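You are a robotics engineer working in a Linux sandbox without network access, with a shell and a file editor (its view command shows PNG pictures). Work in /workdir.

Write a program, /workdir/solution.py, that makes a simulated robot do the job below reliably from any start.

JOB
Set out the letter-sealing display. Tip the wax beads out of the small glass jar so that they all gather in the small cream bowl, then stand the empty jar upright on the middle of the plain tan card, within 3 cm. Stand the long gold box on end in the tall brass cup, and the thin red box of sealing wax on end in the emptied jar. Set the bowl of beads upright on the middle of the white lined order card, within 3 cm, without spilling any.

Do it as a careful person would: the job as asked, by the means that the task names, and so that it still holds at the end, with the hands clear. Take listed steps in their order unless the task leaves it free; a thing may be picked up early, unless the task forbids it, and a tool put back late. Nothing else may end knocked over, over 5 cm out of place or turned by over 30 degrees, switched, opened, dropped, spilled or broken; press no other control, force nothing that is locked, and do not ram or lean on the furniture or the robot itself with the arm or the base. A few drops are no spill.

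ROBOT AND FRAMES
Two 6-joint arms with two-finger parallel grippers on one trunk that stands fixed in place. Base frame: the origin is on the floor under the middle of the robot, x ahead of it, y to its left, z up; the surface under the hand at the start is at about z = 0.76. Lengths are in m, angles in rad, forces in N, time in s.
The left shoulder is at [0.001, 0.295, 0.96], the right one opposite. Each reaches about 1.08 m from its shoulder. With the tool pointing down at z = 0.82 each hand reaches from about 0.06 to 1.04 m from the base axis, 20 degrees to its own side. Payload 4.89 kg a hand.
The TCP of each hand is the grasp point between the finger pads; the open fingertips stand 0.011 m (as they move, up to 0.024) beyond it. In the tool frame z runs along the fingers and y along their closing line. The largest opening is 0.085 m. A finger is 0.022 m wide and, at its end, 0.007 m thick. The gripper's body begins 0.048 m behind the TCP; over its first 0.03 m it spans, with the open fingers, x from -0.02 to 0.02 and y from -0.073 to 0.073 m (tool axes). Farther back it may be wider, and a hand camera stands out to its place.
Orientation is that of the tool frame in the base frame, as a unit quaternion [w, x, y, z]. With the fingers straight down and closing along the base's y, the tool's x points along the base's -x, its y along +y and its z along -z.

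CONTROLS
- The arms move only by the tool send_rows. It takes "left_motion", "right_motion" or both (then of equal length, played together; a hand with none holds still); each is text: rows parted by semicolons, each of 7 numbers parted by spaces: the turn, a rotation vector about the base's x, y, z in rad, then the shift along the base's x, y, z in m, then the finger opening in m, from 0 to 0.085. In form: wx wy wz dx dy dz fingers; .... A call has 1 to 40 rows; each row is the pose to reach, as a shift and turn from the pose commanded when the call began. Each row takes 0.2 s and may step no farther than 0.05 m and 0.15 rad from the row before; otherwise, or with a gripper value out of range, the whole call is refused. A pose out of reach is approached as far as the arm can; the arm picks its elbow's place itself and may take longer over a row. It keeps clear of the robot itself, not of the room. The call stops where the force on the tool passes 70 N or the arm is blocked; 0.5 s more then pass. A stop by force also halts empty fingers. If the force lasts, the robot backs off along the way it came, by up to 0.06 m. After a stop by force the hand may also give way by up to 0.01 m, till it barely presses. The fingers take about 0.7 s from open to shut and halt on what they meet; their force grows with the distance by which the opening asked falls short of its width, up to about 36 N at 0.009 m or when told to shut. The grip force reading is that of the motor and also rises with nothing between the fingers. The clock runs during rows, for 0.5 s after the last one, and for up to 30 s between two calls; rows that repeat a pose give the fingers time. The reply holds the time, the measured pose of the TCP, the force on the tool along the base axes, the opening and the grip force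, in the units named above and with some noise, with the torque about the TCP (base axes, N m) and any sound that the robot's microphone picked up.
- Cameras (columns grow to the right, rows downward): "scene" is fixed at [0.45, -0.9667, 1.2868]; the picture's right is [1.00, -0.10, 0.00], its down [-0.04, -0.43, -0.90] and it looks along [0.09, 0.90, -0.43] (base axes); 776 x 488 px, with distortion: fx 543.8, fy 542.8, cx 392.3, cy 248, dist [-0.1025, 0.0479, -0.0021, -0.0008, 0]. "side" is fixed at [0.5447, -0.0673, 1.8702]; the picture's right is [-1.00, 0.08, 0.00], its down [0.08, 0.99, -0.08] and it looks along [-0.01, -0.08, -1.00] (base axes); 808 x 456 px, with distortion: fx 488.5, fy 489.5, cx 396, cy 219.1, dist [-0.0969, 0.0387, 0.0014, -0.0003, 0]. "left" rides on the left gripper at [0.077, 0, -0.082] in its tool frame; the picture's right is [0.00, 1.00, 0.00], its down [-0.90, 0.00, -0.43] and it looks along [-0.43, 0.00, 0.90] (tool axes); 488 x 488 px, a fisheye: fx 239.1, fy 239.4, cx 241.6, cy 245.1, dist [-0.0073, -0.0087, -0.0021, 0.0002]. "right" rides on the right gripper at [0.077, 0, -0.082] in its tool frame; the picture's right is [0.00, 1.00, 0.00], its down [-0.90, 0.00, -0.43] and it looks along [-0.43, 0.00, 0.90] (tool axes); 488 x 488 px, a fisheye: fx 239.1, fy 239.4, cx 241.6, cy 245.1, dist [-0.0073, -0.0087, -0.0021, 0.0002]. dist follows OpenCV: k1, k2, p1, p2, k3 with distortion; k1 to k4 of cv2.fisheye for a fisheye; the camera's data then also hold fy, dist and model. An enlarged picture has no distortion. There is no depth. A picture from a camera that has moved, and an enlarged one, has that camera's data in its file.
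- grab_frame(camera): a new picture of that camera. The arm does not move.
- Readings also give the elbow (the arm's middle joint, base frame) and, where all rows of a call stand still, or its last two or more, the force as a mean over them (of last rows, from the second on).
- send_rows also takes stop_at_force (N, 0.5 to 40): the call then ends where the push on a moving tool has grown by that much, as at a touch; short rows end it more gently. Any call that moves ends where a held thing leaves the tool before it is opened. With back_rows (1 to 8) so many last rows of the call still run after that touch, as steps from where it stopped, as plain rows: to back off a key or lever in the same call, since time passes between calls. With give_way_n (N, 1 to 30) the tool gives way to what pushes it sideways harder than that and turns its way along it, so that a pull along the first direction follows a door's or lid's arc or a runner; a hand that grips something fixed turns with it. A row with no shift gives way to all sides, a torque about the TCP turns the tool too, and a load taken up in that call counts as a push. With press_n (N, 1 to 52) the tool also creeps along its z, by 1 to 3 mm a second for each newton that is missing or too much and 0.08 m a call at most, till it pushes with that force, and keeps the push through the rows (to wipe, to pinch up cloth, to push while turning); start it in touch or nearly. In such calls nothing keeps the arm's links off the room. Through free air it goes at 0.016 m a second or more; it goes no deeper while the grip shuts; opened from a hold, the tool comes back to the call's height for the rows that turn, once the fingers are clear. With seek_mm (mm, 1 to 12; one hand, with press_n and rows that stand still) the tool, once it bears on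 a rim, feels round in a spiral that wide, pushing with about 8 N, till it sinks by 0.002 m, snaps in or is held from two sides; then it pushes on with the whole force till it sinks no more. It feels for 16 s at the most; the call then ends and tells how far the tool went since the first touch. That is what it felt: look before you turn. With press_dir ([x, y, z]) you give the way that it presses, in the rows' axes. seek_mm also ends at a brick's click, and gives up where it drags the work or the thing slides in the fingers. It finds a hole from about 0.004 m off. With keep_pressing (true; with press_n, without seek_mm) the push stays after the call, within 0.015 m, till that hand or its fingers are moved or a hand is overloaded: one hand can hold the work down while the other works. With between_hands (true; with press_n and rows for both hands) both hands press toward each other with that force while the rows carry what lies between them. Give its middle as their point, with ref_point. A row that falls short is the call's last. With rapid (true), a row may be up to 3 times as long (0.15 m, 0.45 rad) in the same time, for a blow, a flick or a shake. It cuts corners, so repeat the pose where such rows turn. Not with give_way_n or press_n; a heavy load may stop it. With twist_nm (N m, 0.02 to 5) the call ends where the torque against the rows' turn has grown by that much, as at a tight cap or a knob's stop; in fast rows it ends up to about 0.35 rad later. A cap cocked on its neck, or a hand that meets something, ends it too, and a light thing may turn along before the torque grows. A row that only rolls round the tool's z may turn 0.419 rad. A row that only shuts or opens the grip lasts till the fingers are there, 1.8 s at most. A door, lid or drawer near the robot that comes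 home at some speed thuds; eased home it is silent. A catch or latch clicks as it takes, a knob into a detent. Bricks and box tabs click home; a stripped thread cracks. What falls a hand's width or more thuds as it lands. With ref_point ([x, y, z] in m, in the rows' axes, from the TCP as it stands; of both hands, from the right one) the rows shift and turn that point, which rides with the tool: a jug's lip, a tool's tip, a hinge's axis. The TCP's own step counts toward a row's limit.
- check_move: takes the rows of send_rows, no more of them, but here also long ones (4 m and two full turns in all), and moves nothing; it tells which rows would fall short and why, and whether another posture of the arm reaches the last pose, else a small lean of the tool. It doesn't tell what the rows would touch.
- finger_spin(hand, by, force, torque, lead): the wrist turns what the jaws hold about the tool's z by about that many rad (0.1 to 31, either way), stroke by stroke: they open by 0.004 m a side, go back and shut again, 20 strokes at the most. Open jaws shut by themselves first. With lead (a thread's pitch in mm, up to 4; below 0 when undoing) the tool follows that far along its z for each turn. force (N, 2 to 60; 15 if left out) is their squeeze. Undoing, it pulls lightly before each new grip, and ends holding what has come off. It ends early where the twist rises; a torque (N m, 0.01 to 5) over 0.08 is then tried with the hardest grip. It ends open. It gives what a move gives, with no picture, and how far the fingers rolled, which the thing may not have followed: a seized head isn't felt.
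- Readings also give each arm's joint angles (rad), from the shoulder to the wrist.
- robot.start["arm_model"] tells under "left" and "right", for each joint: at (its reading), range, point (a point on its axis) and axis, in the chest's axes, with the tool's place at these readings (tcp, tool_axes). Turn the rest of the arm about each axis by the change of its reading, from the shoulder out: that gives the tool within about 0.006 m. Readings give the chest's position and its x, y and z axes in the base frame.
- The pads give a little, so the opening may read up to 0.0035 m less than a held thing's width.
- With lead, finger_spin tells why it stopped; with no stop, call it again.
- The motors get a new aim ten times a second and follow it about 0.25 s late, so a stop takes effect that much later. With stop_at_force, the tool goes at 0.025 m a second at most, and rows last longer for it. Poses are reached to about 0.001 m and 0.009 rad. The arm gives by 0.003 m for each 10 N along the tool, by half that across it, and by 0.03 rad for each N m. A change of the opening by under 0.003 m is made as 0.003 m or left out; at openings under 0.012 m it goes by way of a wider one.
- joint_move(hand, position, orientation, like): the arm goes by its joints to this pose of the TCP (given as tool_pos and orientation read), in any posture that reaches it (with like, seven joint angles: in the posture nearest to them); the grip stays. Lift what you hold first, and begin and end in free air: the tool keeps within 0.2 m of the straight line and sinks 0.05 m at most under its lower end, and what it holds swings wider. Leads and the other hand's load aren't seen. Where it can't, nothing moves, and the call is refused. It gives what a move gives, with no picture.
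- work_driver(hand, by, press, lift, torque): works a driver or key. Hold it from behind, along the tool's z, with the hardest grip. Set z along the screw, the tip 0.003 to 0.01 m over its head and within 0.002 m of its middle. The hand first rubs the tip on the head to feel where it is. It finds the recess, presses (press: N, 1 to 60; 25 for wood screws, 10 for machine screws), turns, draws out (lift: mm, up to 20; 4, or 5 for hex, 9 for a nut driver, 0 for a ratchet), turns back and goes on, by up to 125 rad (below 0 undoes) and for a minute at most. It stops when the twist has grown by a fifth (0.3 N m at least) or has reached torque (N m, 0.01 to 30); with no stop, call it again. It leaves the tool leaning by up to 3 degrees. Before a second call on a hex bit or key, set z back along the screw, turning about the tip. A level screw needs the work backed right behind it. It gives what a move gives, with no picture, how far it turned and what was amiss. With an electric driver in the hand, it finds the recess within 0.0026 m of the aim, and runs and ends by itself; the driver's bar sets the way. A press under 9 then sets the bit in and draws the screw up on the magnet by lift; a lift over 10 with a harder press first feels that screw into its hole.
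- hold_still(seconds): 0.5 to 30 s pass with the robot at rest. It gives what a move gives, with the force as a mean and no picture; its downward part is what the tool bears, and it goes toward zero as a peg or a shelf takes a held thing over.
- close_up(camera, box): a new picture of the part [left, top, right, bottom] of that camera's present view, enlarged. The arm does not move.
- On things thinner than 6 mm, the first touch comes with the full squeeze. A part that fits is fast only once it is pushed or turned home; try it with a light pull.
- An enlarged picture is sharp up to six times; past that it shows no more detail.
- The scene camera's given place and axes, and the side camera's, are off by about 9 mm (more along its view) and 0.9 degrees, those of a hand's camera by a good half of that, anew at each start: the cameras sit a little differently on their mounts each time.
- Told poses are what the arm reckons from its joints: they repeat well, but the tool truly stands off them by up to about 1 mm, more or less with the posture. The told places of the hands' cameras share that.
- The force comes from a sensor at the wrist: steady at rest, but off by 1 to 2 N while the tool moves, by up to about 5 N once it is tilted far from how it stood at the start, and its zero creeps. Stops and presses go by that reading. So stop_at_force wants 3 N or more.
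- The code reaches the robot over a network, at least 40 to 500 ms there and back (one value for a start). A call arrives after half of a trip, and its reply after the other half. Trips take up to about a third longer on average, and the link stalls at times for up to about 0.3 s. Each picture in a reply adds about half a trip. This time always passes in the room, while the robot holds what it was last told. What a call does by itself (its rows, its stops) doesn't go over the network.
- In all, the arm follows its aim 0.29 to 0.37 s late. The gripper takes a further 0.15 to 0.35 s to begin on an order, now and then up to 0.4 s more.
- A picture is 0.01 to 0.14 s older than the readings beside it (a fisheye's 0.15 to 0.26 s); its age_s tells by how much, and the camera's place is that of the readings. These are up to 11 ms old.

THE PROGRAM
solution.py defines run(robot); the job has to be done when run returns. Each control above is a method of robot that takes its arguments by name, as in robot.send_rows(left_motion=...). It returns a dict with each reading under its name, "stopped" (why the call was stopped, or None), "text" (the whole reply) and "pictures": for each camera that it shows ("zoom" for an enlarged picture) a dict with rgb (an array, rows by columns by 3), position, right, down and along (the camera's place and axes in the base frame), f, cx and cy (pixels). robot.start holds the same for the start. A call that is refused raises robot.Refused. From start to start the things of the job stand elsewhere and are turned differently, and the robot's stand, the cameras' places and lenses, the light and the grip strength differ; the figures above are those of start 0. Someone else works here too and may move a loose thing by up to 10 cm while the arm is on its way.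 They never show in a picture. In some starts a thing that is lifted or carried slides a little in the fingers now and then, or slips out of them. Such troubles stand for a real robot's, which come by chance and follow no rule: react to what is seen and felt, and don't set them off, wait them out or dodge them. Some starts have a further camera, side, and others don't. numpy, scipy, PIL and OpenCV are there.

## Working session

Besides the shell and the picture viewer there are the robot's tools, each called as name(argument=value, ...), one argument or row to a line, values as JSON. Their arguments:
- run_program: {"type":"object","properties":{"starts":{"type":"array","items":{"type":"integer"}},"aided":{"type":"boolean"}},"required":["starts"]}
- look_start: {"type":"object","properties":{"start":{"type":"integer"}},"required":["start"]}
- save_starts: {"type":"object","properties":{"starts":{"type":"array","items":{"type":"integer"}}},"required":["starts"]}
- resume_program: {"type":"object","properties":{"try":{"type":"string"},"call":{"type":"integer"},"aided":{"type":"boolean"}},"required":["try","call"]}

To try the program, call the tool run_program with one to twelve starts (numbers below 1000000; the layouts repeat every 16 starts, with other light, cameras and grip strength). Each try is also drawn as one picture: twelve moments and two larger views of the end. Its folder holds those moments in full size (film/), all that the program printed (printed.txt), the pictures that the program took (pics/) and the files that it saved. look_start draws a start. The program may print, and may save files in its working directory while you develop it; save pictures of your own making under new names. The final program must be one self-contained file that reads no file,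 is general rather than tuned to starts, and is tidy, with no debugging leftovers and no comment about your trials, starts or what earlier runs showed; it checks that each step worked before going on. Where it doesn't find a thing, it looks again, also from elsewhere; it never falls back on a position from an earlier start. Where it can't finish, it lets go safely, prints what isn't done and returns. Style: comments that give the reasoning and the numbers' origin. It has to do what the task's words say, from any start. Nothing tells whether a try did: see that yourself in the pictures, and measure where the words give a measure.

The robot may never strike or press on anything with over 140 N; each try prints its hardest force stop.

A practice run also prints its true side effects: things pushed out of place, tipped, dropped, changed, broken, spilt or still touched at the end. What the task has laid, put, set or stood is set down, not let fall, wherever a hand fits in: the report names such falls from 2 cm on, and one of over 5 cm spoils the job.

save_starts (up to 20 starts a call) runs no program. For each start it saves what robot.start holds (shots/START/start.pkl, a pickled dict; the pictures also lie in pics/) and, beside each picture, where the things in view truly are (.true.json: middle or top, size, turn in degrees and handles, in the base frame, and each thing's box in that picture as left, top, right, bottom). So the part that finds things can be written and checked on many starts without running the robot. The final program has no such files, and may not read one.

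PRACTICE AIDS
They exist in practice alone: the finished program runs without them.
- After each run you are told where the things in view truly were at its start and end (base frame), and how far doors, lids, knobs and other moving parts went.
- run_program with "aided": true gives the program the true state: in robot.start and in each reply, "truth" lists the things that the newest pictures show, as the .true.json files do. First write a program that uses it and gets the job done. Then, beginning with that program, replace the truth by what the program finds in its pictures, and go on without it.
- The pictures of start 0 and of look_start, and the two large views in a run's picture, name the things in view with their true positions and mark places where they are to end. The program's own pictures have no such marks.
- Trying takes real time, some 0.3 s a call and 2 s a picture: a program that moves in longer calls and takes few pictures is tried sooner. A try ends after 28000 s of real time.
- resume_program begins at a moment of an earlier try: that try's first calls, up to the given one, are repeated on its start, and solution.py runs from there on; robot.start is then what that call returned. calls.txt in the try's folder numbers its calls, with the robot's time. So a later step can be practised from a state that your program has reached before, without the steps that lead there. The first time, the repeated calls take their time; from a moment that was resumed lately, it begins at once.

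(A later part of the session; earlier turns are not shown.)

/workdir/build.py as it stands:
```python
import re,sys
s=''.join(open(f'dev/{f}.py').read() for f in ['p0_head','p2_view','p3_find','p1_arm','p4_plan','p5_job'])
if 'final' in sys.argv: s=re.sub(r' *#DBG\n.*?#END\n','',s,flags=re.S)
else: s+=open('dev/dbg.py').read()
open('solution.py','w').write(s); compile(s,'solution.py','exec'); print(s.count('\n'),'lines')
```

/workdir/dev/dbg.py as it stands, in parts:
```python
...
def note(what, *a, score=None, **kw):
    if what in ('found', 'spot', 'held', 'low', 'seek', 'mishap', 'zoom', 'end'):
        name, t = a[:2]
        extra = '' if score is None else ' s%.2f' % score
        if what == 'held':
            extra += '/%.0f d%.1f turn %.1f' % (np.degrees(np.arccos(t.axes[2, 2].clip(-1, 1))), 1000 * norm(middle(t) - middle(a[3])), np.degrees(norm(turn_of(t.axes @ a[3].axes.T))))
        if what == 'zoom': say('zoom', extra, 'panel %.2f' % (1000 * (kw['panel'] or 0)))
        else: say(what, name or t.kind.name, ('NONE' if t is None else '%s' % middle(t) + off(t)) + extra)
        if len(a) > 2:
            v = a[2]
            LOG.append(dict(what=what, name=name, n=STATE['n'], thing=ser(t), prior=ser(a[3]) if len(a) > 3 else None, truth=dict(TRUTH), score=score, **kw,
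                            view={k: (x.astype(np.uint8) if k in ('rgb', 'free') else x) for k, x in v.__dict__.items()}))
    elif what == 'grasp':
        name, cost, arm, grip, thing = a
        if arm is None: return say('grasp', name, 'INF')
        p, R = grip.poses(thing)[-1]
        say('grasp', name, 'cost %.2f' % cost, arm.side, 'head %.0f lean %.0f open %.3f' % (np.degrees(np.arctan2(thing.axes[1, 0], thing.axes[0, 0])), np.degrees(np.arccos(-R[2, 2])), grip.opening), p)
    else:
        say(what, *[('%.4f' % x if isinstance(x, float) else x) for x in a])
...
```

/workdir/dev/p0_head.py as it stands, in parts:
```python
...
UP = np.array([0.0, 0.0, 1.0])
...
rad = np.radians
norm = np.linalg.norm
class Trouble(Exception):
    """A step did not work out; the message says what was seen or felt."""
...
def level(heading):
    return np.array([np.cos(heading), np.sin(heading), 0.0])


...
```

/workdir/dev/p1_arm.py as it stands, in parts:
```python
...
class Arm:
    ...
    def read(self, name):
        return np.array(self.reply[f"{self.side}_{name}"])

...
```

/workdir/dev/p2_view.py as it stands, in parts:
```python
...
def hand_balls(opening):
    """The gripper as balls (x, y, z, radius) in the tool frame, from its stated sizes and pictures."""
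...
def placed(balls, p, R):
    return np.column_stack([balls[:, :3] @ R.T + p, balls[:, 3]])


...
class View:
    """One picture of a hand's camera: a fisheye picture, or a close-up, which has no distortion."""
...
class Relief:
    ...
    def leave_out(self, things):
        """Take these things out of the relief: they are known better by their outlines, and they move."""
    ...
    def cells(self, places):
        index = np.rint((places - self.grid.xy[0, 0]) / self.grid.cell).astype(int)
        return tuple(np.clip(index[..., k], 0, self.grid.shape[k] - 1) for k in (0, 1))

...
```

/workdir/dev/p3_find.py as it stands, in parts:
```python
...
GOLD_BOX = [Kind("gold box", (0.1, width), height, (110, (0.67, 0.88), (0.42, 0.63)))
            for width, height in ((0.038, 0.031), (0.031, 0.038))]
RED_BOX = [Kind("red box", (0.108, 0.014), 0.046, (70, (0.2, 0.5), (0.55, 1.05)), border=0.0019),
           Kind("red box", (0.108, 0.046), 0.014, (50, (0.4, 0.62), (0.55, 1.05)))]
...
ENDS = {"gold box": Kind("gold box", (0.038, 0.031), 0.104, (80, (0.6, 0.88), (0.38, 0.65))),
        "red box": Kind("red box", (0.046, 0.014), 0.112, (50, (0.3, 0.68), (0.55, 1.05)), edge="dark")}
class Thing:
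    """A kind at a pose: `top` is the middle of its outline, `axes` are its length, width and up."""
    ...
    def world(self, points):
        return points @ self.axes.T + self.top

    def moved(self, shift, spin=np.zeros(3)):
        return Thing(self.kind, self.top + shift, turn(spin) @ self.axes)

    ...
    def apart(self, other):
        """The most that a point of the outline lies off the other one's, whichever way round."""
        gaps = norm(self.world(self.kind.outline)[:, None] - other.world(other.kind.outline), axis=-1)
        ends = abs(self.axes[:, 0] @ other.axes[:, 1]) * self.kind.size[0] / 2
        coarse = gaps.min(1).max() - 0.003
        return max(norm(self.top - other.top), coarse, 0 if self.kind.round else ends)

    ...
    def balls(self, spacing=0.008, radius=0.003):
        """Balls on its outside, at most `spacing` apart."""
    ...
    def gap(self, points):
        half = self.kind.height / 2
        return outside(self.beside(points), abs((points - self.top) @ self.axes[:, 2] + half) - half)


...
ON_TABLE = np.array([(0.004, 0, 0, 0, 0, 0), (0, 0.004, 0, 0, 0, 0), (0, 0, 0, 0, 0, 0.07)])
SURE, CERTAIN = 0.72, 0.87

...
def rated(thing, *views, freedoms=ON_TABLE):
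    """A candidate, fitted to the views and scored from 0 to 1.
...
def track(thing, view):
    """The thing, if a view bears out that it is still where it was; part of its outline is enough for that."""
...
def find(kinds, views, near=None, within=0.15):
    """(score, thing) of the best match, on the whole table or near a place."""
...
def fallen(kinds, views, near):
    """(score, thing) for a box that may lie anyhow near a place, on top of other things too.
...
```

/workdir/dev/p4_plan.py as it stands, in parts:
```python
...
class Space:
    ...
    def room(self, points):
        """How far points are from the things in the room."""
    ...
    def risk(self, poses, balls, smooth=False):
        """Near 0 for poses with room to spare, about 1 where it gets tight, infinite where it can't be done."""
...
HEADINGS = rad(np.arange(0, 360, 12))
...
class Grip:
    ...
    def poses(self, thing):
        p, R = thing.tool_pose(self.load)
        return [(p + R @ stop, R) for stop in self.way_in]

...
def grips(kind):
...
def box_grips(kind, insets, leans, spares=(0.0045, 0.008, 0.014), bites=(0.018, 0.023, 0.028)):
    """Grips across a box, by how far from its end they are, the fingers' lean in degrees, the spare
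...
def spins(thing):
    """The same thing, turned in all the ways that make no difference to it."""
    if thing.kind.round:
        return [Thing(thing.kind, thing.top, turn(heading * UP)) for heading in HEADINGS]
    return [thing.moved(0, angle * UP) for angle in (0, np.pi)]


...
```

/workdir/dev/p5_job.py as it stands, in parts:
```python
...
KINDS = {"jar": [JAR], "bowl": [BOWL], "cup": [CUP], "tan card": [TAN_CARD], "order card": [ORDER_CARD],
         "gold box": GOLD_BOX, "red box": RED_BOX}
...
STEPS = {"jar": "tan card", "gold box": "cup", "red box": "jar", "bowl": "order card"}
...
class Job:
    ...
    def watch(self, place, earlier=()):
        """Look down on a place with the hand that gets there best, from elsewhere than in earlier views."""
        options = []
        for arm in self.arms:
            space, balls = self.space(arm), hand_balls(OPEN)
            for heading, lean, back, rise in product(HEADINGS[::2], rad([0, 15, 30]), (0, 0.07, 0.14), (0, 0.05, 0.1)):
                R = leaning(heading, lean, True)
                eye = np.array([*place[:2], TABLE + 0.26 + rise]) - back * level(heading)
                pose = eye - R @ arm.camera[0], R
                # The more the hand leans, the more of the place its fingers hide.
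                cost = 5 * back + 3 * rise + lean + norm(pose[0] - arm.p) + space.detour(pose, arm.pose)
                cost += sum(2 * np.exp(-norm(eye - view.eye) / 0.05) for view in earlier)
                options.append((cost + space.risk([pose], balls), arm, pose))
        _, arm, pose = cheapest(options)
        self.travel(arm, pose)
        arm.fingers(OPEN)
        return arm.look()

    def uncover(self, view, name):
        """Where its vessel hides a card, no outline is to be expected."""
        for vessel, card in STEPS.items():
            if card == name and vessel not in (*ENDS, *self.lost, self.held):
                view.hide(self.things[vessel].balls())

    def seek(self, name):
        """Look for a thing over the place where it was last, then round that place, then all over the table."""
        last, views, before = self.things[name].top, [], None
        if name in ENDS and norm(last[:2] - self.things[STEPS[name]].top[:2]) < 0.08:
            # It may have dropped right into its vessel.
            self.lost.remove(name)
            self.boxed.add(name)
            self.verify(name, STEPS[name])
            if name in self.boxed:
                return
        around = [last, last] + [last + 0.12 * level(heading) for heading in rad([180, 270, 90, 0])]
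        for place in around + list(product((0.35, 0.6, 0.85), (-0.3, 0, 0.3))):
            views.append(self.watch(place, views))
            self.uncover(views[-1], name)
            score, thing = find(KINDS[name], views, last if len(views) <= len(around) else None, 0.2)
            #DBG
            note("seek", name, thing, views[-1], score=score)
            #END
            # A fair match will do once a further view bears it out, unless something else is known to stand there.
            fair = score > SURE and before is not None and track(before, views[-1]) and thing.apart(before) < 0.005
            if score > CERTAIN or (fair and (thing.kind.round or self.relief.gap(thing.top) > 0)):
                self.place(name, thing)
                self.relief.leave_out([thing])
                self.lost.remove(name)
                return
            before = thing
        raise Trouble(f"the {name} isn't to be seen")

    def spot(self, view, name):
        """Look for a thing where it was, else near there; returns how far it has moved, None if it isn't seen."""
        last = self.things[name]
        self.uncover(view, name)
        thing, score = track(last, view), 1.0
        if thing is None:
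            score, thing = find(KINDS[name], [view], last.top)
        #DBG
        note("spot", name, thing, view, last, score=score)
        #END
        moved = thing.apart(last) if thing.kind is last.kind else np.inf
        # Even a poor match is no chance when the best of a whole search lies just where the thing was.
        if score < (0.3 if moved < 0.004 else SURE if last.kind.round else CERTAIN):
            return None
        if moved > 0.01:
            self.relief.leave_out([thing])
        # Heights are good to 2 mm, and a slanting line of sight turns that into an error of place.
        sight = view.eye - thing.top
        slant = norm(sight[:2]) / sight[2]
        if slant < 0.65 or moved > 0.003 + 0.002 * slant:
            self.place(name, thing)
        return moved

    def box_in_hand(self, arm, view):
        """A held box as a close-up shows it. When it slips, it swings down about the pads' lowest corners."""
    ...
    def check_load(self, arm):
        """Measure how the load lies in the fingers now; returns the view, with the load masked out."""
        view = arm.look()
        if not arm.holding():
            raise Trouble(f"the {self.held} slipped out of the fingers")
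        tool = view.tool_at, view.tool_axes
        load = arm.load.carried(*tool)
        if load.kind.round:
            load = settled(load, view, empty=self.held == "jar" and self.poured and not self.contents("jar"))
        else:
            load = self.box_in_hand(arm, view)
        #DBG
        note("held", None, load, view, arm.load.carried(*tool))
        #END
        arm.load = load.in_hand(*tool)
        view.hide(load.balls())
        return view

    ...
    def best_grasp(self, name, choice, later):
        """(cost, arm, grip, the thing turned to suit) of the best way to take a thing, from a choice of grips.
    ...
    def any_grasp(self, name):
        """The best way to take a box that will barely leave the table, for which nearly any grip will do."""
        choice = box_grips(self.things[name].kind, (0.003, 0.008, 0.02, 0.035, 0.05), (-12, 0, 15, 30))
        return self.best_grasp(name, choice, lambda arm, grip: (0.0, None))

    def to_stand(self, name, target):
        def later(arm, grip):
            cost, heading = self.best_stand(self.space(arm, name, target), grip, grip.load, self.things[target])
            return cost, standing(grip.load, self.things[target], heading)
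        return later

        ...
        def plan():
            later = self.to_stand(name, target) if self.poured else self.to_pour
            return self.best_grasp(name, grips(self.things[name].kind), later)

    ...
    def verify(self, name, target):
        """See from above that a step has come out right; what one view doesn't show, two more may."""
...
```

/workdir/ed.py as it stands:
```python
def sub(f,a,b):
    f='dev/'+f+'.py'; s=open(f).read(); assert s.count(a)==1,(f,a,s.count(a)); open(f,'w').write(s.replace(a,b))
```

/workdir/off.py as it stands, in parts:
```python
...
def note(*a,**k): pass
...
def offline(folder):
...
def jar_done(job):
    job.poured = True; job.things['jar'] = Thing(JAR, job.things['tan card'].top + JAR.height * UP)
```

```bash
cd /workdir && python - <<'EOF'
from ed import sub
s=open('dev/p5_job.py').read()
a=s.index('    def seek(self, name):'); b=s.index('    def spot(self')
s=s[:a]+'''    def seek(self, name):
        """Look for a thing over the place where it was last, then round that place, then all over the table."""
        last, views, before = self.things[name].top, [], None
        if name in ENDS and norm(last[:2] - self.things[STEPS[name]].top[:2]) < 0.08:
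            # It may have dropped right into its vessel.
            self.lost.remove(name)
            self.boxed.add(name)
            self.verify(name, STEPS[name])
            if name in self.boxed:
                return
        around = [last, last] + [last + 0.12 * level(heading) for heading in rad([180, 270, 90, 0])]
        for place in around + list(product((0.35, 0.6, 0.85), (-0.3, 0, 0.3))):
            views.append(self.watch(place, views))
            self.uncover(views[-1], name)
            # A box may have come down on top of something; it takes all the views round its place to tell.
            if name in ENDS and len(views) < len(around):
                #DBG
                note("seek", name, self.things[name], views[-1], score=0)
                #END
                continue
            score, thing = find(KINDS[name], views, last if len(views) <= len(around) else None, 0.2)
            #DBG
            note("seek", name, thing, views[-1], score=score)
            #END
            if name in ENDS and len(views) == len(around):
                value, raised = fallen(KINDS[name], views, last)
                #DBG
                note("found", name, raised, score=value)
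                note("level", rated(thing, *views)[0])
                #END
                if value > max(FAIR, rated(thing, *views)[0] + 0.1):
                    self.things[name] = raised
                    return self.lost.remove(name)
            # A good match will do once a further view bears it out, unless something else is known to stand there.
            good = score > SURE and before is not None and track(before, views[-1]) and thing.apart(before) < 0.005
            if score > CERTAIN or (good and (thing.kind.round or self.relief.gap(thing.top) > 0)):
                self.place(name, thing)
                self.relief.leave_out([thing])
                return self.lost.remove(name)
            before = thing
        raise Trouble(f"the {name} isn't to be seen")

'''+s[b:]
open('dev/p5_job.py','w').write(s)
sub('p3_find','SURE, CERTAIN = 0.72, 0.87','FAIR, SURE, CERTAIN = 0.62, 0.72, 0.87')
sub('p4_plan','thing.moved(0, angle * UP) for angle','thing.moved(0, angle * thing.axes[:, 2]) for angle')
sub('p5_job','''        else:
            load = self.box_in_hand(arm, view)
''','''        elif load.kind is not RED_BOX[1]:
            # Held across its lettered face, the red box can only swing the way in which the jar has room to spare.
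            load = self.box_in_hand(arm, view)
''')
sub('p5_job','cost += sum(2 * np.exp(-norm(eye - view.eye) / 0.05) for view in earlier)','cost += sum(2 * np.exp(-norm(eye[:2] - view.eye[:2]) / 0.05) for view in earlier)')
EOF
cat off.py; cat t39.py; sed -n 25,39p runs/030_start181/log.txt | cut -c1-150; grep -H "shift \[" runs/02[68]*/log.txt runs/030*/log.txt | cut -c1-100
```

```text
# offline job from a run's survey pictures
import os; os.environ['OMP_NUM_THREADS']='1'
import sys, json, glob, pickle
src=''.join(open(f'/workdir/dev/{f}.py').read() for f in ['p0_head','p2_view','p3_find','p1_arm','p4_plan','p5_job'])
exec(src)
def note(*a,**k): pass
np.set_printoptions(precision=4, suppress=True, linewidth=170)
class Fk:
    Refused=Exception
    def __init__(s,st): s.start=st
def offline(folder):
    st = pickle.load(open('/workdir/shots/%d/start.pkl' % (int(folder.split('start')[1]) % 16), 'rb'))
    job = Job(Fk(st)); views = []
    for arm in job.arms:
        own = []
        for f in sorted(glob.glob('/workdir/runs/%s/pics/*_%s.json' % (folder, arm.side)))[1:10]:
            pic = json.load(open(f)); pic['rgb'] = cv2.imread(f[:-4] + 'png')[..., ::-1]
            own.append(View(pic, arm.camera, np.zeros(6), OPEN))
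        arm.mount = calibrate(own); views += own
    job.take_in(views); job.views=views
    return job
def jar_done(job):
    job.poured = True; job.things['jar'] = Thing(JAR, job.things['tan card'].top + JAR.height * UP)
exec(open('off.py').read())
import copy
def desc(g):
    c,arm,grip,th=g
    if arm is None: return 'INF'
    p,R=grip.poses(th)[-1]
    return '%.1f %s o%.0f l%.0f z%.0f'%(c,arm.side[0],1000*grip.opening,np.degrees(np.arccos(-R[2,2])),1000*(p[2]-TABLE))
for f in sys.argv[1:]:
    cache='/tmp/views_%s.pkl'%f
    job=offline(f) if not os.path.exists(cache) else None
    if job is None:
        st = pickle.load(open('/workdir/shots/%d/start.pkl' % (int(f.split('start')[1]) % 16), 'rb')); job=Job(Fk(st))
        d=pickle.load(open(cache,'rb')); job.relief=Relief.__new__(Relief); job.relief.layer,job.relief.sure=d['layer'],d['sure']
        job.things={n:Thing(KINDS[n][k],t,a) for n,(k,t,a) in d['things'].items()}; job.relief.leave_out([])
    else:
        pickle.dump(dict(layer=job.relief.layer,sure=job.relief.sure,things={n:(KINDS[n].index(t.kind),t.top,t.axes) for n,t in job.things.items()}),open(cache,'wb'))
    out=[f[-3:]]
    out.append('jar '+desc(job.best_grasp('jar',grips(JAR),job.to_pour))); jar_done(job)
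    for name,target in (('gold box','cup'),('red box','jar')):
        other,=set(ENDS)-{name}
        gap=job.things[name].gap(job.things[other].balls(0.01,0)[:,:3]).min() if other in job.things else 1
        out.append('%s gap%.0f %s any %s'%(name[:4],1000*gap,desc(job.best_grasp(name,grips(job.things[name].kind),job.to_stand(name,target))),desc(job.any_grasp(name))))
        if name=='gold box': del job.things[name]
    out.append('bowl '+desc(job.best_grasp('bowl',grips(BOWL),job.to_stand('bowl','order card'))))
    print(' | '.join(out),flush=True)
#90 t199 held glass jar [0.4289 0.0193 0.8269] err[0.9 -0.7 0.9] tilt 1/1 d0.3 turn 0.8
#90 t199 spot tan card [0.5018 0.1822 0.7605] err[1.8 2.2 0.5] tilt 0 s0.54
#93 t204 held glass jar [0.471  0.0951 0.8264] err[1.0 0.1 1.4] tilt 1/1 d0.1 turn 0.1
#93 t204 spot tan card [0.5298 0.208  0.7605] err[29.8 28.0 0.5] tilt 0 s0.25
#96 t208 held glass jar [0.5018 0.1802 0.8267] err[0.8 -0.8 1.7] tilt 1/1 d0.3 turn 0.1
#96 t208 spot tan card [0.3882 0.2115 0.7605] err[-111.8 31.5 0.5] tilt 0 s0.05
#96 t208 hang 0.0000 0
#99 t216 STOP send_rows stopped in row 10 (left hand): the force on the tool changed by as much as 
#99 t216 down 0.0008 [-0.3  0.   0.3] [0.   0.01 0.01]
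#101 t217 low glass jar [0.5015 0.18   0.8043] err[0.5 -2.0 1.3] tilt 0
#102 t220 released 0.0846 0.0850
#107 t230 spot jar [0.5022 0.1819 0.8025] err[1.2 -0.1 -0.5] tilt 0 s1.00
#107 t230 beads jar 0.0000
#107 t230 spot tan card [0.5003 0.1794 0.7605] err[0.3 -0.6 0.5] tilt 0 s1.00
#107 t230 grasp red box cost 2.60 left head -179 lean 12 open 0.022 [0.8162 0.272  0.8142]
runs/026_start140/log.txt:#114 t235 shift [0.0175 0.0303 0.    ]
runs/026_start141/log.txt:#112 t222 shift [0.0108 0.0333 0.    ]
runs/026_start145/log.txt:#114 t221 shift [0.0175 0.0303 0.    ]
runs/026_start146/log.txt:#114 t229 shift [0.0175 0.0303 0.    ]
runs/026_start148/log.txt:#114 t276 shift [0.0175 0.0303 0.    ]
runs/026_start149/log.txt:#115 t227 shift [-0.0457  0.0203  0.    ]
runs/028_start151/log.txt:#112 t213 shift [0.0175 0.0303 0.    ]
runs/028_start152/log.txt:#112 t248 shift [0.0108 0.0333 0.    ]
runs/028_start153/log.txt:#111 t220 shift [0.0077 0.0238 0.    ]
runs/028_start156/log.txt:#117 t232 shift [0.0108 0.0333 0.    ]
runs/028_start157/log.txt:#114 t240 shift [0.0125 0.0217 0.    ]
runs/028_start161/log.txt:#114 t225 shift [0.0108 0.0333 0.    ]
runs/028_start162/log.txt:#114 t238 shift [0.0175 0.0303 0.    ]
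runs/030_start180/log.txt:#115 t259 shift [0.0108 0.0333 0.    ]
runs/030_start180/log.txt:#195 t428 shift [0.0077 0.0238 0.    ]
runs/030_start180/log.txt:#211 t460 shift [ 0.0164 -0.0073  0.    ]
runs/030_start181/log.txt:#116 t248 shift [0. 0. 0.]
runs/030_start181/log.txt:#141 t289 shift [0. 0. 0.]
runs/030_start181/log.txt:#157 t317 shift [-0.0026 -0.0249  0.    ]
runs/030_start183/log.txt:#113 t219 shift [0.0175 0.0303 0.    ]
runs/030_start184/log.txt:#113 t220 shift [0.0108 0.0333 0.    ]
runs/030_start184/log.txt:#158 t312 shift [ 0.025  -0.0433  0.    ]
runs/030_start185/log.txt:#112 t246 shift [0.0125 0.0217 0.    ]
runs/030_start186/log.txt:#144 t320 shift [-0.0125  0.0217  0.    ]
runs/030_start188/log.txt:#115 t237 shift [0.0108 0.0333 0.    ]
runs/030_start188/log.txt:#160 t334 shift [0.008  0.0089 0.    ]
runs/030_start189/log.txt:#113 t221 shift [0.0125 0.0217 0.    ]
```

```bash
cd /workdir && cat > t47.py <<'EOF'
exec(open('off.py').read())
job=offline(sys.argv[1]); jar_done(job)
g=job.any_grasp('red box'); cost,arm,grip,th=g; print(cost,arm.side)
arm.p,arm.R=grip.poses(th)[-1]; arm.grip,arm.load=grip,grip.load; job.held='red box'; job.things['red box']=th
self=job; neighbour=job.things['gold box']
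box, space, spaces = self.things[self.held], self.space(arm), [self.space(each) for each in self.arms]
body, usual = box.balls(0.01, 0)[:, :3], box_grips(box.kind, [0.008], [29], [0.007], [0.023])[0]
for heading, far in product(HEADINGS[2:15], (0.012, 0.018, 0.025, 0.035, 0.05)):
    shift = far * level(heading); apart = neighbour.gap(body + shift).min()
    if apart>0.021:
        print('%3.0f %.3f apart %.0f room %.1f now %.1f'%(np.degrees(heading),far,1000*apart,1000*min(space.room(body + s * shift).min() for s in (0.5, 1)),space.risk([(arm.p + shift, arm.R)], hand_balls(arm.grip.release))),[round(float(each.risk(usual.poses(spun.moved(shift)), hand_balls(usual.opening))),1) for each, spun in product(spaces, spins(box))])
r=job.relief; h=(r.flat<0).sum(2)
im=cv2.applyColorMap(np.uint8(h*7),cv2.COLORMAP_TURBO)
v=sorted(job.views,key=lambda v:norm(v.eye[:2]-th.top[:2]))[0]; ph=v.plan(r.grid,0.8)[0][...,::-1].astype(np.uint8)
for t in (th,neighbour):
    i,j=r.cells(t.world(t.kind.outline)[:,:2]); im[i,j]=255
i,j=r.cells(th.top[:2]); c=lambda a: cv2.resize(a[i-70:i+70,j-70:j+70][::-1,::-1],(700,700),interpolation=cv2.INTER_NEAREST)
cv2.imwrite('v/a.png',np.hstack([c(im),c(ph)]))
EOF
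python t47.py 030_start181
```

```text
2.5726214695846563 left
 24 0.025 apart 22 room -0.5 now 0.7 [inf, inf, inf, inf]
 24 0.035 apart 26 room -0.5 now 1.5 [inf, inf, inf, inf]
 24 0.050 apart 33 room -6.0 now 8.1 [inf, inf, inf, inf]
 36 0.018 apart 22 room -3.5 now 0.5 [inf, inf, inf, inf]
 36 0.025 apart 26 room -3.0 now 0.6 [inf, inf, inf, inf]
 36 0.035 apart 32 room 1.0 now 0.8 [inf, inf, inf, inf]
 36 0.050 apart 41 room -2.5 now 1.9 [inf, inf, inf, inf]
 48 0.018 apart 25 room -0.5 now 0.4 [inf, inf, inf, inf]
 48 0.025 apart 30 room -1.0 now 0.5 [inf, inf, inf, inf]
 48 0.035 apart 38 room -0.5 now 0.5 [inf, inf, inf, inf]
 48 0.050 apart 49 room 1.0 now 0.9 [inf, inf, inf, inf]
 60 0.012 apart 22 room 1.0 now 0.4 [inf, inf, inf, inf]
 60 0.018 apart 27 room -2.5 now 0.4 [inf, inf, inf, inf]
 60 0.025 apart 33 room -1.0 now 0.4 [inf, inf, inf, inf]
 60 0.035 apart 42 room -2.5 now 0.4 [inf, inf, inf, inf]
 60 0.050 apart 55 room 7.0 now 0.6 [inf, inf, inf, inf]
 72 0.012 apart 23 room -0.5 now 0.4 [inf, inf, inf, inf]
 72 0.018 apart 28 room 2.0 now 0.3 [inf, inf, inf, inf]
 72 0.025 apart 35 room -0.5 now 0.3 [inf, inf, inf, inf]
 72 0.035 apart 44 room 2.0 now 0.3 [inf, inf, inf, inf]
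 72 0.050 apart 59 room 7.0 now 0.4 [inf, inf, inf, inf]
 84 0.012 apart 23 room -0.5 now 0.3 [inf, inf, inf, inf]
 84 0.018 apart 29 room -3.0 now 0.3 [inf, inf, inf, inf]
 84 0.025 apart 36 room -3.0 now 0.2 [inf, inf, inf, inf]
 84 0.035 apart 46 room -3.0 now 0.3 [inf, inf, inf, inf]
 84 0.050 apart 61 room -0.5 now 0.3 [inf, inf, inf, inf]
 96 0.012 apart 23 room -0.5 now 0.3 [inf, inf, inf, inf]
 96 0.018 apart 29 room -5.5 now 0.2 [inf, inf, inf, inf]
 96 0.025 apart 36 room -5.5 now 0.2 [inf, inf, inf, inf]
 96 0.035 apart 46 room -8.0 now 0.3 [inf, inf, inf, inf]
 96 0.050 apart 61 room -8.0 now 0.3 [inf, inf, inf, inf]
108 0.012 apart 23 room -0.5 now 0.3 [inf, inf, inf, inf]
108 0.018 apart 29 room -8.0 now 0.2 [inf, inf, inf, inf]
108 0.025 apart 35 room -10.0 now 0.2 [inf, inf, inf, inf]
108 0.035 apart 45 room -8.0 now 0.3 [inf, inf, inf, inf]
108 0.050 apart 59 room -10.0 now 0.3 [inf, inf, inf, inf]
120 0.012 apart 22 room -0.5 now 0.3 [inf, inf, inf, inf]
120 0.018 apart 27 room -6.0 now 0.3 [inf, inf, inf, inf]
120 0.025 apart 33 room -5.5 now 0.3 [inf, inf, inf, inf]
120 0.035 apart 42 room -10.0 now 0.3 [inf, inf, inf, inf]
120 0.050 apart 55 room -8.0 now 0.3 [inf, inf, inf, inf]
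132 0.018 apart 25 room -4.5 now 0.3 [inf, inf, inf, inf]
132 0.025 apart 30 room -8.0 now 0.3 [inf, inf, inf, inf]
132 0.035 apart 38 room -8.0 now 0.3 [inf, inf, inf, inf]
132 0.050 apart 49 room -8.0 now 0.4 [inf, inf, inf, inf]
144 0.018 apart 22 room -3.5 now 0.4 [inf, inf, inf, inf]
144 0.025 apart 26 room -8.0 now 0.3 [inf, inf, inf, inf]
144 0.035 apart 32 room -8.0 now 0.3 [inf, inf, inf, inf]
144 0.050 apart 41 room -8.0 now 0.7 [inf, inf, 4.7, inf]
156 0.025 apart 22 room -5.5 now 0.4 [inf, inf, inf, inf]
156 0.035 apart 26 room -8.0 now 0.3 [inf, inf, inf, inf]
156 0.050 apart 33 room -10.5 now 3.0 [inf, inf, 3.9, inf]
168 0.050 apart 23 room -8.0 now 4.1 [inf, 5.9, 3.8, inf]
```

View /workdir/v/a.png

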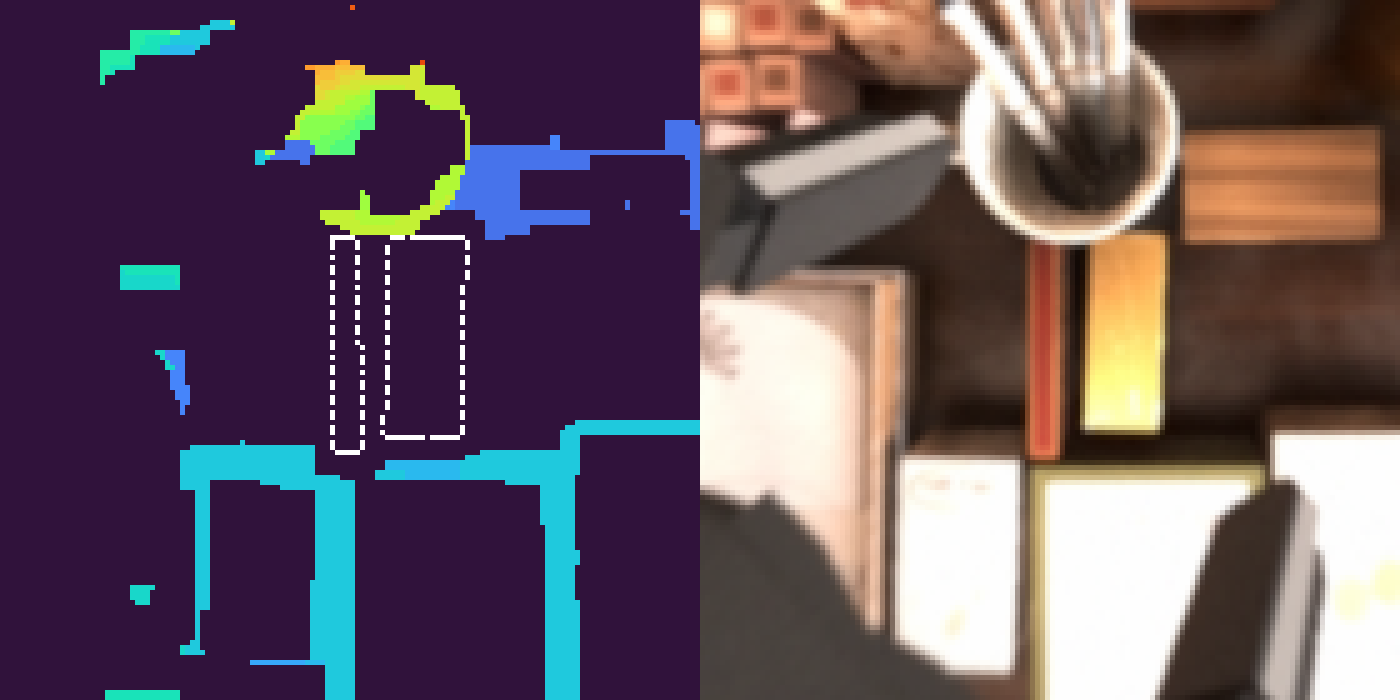

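```bash
cd /workdir && sed -n '/#148/,$p' runs/030_start181/log.txt | grep "grasp\|shift\|aim" | cut -c1-140; grep "grasp\|shift" runs/026_start149/log.txt | cut -c1-140; cat >> t47.py <<'EOF'
for shift in (0*UP,np.array([0.0108,0.0333,0]),0.018*level(rad(72))):
  for each, spun in product(spaces, spins(box)):
    each.last=None; r=each.risk(usual.poses(spun.moved(shift)), hand_balls(usual.opening))
    L=each.last
    print(each.arm.side,np.round(spun.axes[:,0],1),r,None if L is None else (round(L[0],2),L[1].min(),L[1].argmin(),len(L[1]),round(L[2],3)))
  job.held=None; job.things['red box']=box.moved(shift); G=job.things.pop('gold box')
  g=job.best_grasp('red box',grips(box.kind),job.to_stand('red box','jar')); print(shift,g[0],g[1] and g[1].side, g[1] and np.degrees(np.arccos(-g[2].poses(g[3])[-1][1][2,2])),g[1] and g[3].axes[:,0]); job.things['gold box']=G
EOF
python t47.py 030_start181 | tail -15
```

```text
#148 t301 grasp gold box cost 5.10 left head 178 lean 12 open 0.042 [0.8323 0.233  0.7927]
#157 t317 shift [-0.0026 -0.0249  0.    ]
#164 t330 grasp gold box cost 6.41 right head -2 lean 22 open 0.052 [0.7775 0.2104 0.7983]
#181 t363 aim cup 3.5740 228.0000
#197 t385 aim cup 3.2806 228.0000
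#210 t406 aim cup 4.6652 228.0000
#219 t424 aim cup 5.2256 228.0000
#223 t428 aim cup 3.1888 228.0000
#227 t432 aim cup 5.3183 228.0000
#231 t436 aim cup 2.8114 192.0000
#246 t469 grasp red box cost 3.43 right head 1 lean 36 open 0.028 [0.779  0.2717 0.8043]
#263 t503 aim jar 1.7745 336.0000
#58 t97 grasp jar cost 2.09 left head -168 lean 60 open 0.085 [ 0.3627 -0.2127  0.812 ]
#106 t211 grasp red box cost 2.87 left head -180 lean 12 open 0.018 [0.8142 0.27   0.8142]
#115 t227 shift [-0.0457  0.0203  0.    ]
#122 t241 grasp gold box cost 5.42 right head -2 lean 29 open 0.052 [0.7723 0.2338 0.7934]
#161 t311 grasp red box cost 2.92 left head 180 lean 22 open 0.028 [0.8083 0.2908 0.8148]
#204 t381 grasp bowl cost 0.24 right head -72 lean 13 open 0.022 [0.3616 0.0406 0.808 ]
right [-1. -0.  0.] inf None
right [1. 0. 0.] inf None
left [-1. -0.  0.] inf None
left [1. 0. 0.] inf None
[0. 0. 0.] 3.452086956483908 right 36.0 [0.9998 0.0191 0.    ]
right [-1. -0.  0.] inf None
right [1. 0. 0.] inf None
left [-1. -0.  0.] inf None
left [1. 0. 0.] inf None
[0.0108 0.0333 0.    ] inf None None None
right [-1. -0.  0.] inf None
right [1. 0. 0.] inf None
left [-1. -0.  0.] inf None
left [1. 0. 0.] inf None
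[0.0056 0.0171 0.    ] 3.8132185587740963 right 43.0 [0.9998 0.0191 0.    ]
```

```bash
cd /workdir && python - <<'EOF'
from ed import sub
sub('p5_job','''        body, usual = box.balls(0.01, 0)[:, :3], box_grips(box.kind, [0.008], [29], [0.007], [0.023])[0]
''','''        body, usual = box.balls(0.01, 0)[:, :3], box_grips(box.kind, [0.008], (22, 32, 43), [0.007], [0.023])
''')
sub('p5_job','''                later = min(each.risk(usual.poses(spun.moved(shift)), hand_balls(usual.opening))
                            for each, spun in product(spaces, spins(box)))
''','''                later = min(each.risk(grip.poses(spun.moved(shift)), hand_balls(grip.opening))
                            for each, grip, spun in product(spaces, usual, spins(box)))
''')
sub('p5_job','now / 2 + later + tight','now / 2 + min(later, 20) + tight')
EOF
cat > t48.py <<'EOF'
exec(open('off.py').read())
ims=[]
for run,n in (('030_start180',222),('030_start188',171)):
    job=offline(run); r=job.relief; h=(r.flat<0).sum(2)
    L=pickle.load(open(f'runs/{run}/log.pkl','rb'))
    E={e['name']:e for e in L if e['n']==n}
    th=Thing(GOLD_BOX[1],*E['gold box']['thing'][3:5]); nb=Thing(RED_BOX[0],*E['red box']['thing'][3:5])
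    v=View.__new__(View); v.__dict__.update(E['gold box']['view']); v.rgb=v.rgb.astype(np.float32); v.free=v.free.astype(np.float32)
    im=cv2.applyColorMap(np.uint8(h*7),cv2.COLORMAP_TURBO); ph=v.plan(r.grid,0.804)[0][...,::-1].astype(np.uint8)
    p={222:[0.7852,0.1743,0.796],171:[0.7771,0.1255,0.801]}[n]; b=placed(hand_balls(0.045),np.array(p),v.tool_axes); b=b[b[:,2]-b[:,3]<0.804]
    i0,j0=r.cells(th.top[:2]); c=lambda a: cv2.resize(a[i0-35:i0+35,j0-35:j0+35],(420,420),interpolation=cv2.INTER_NEAREST)
    out=[]
    for a in (im,ph):
        a=c(a); px=lambda q: ((((q[:2]-r.grid.xy[i0-35,j0-35])/0.0025+.5)*6)[::-1]).astype(int)
        for t in (th,nb):
            for q in t.world(t.kind.outline): cv2.circle(a,tuple(px(q)),1,(0,255,0))
        for q in b: cv2.circle(a,tuple(px(q)),int(q[3]/0.0025*6),(255,0,255))
        out.append(a[::-1,::-1])
    ims.append(np.hstack(out))
cv2.imwrite('v/a.png',np.vstack(ims))
EOF
python t48.py; grep -A1 "#226 \|#175 " runs/030_start18[08]/calls.txt | head; 
```

```text
(no output)
```

View /workdir/v/a.png

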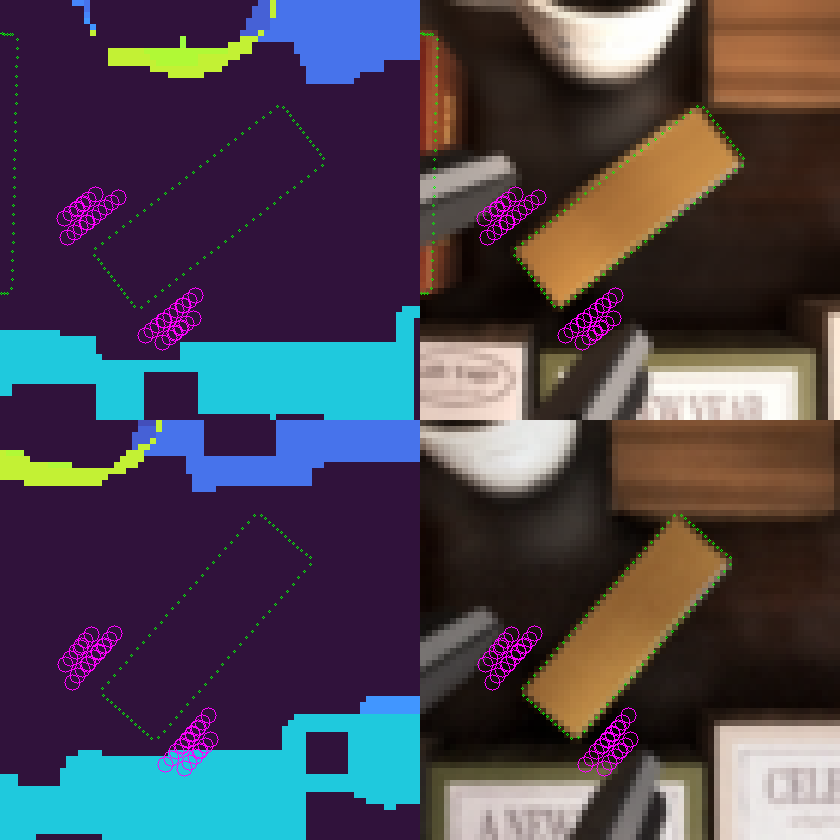

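```bash
cd /workdir && cp -r dev bak/09 && python build.py && cat dev/inj2.py >> solution.py && echo "N=2; QUIT=True" >> solution.py && sed -i 's/np.degrees(np.arccos(-R\[2, 2\]))/np.degrees(np.arccos(np.clip(-R[2, 2], -1, 1)))/' dev/dbg.py solution.py && python -c "compile(open('/workdir/solution.py').read(),'s','exec')"
```

```text
1809 lines
```

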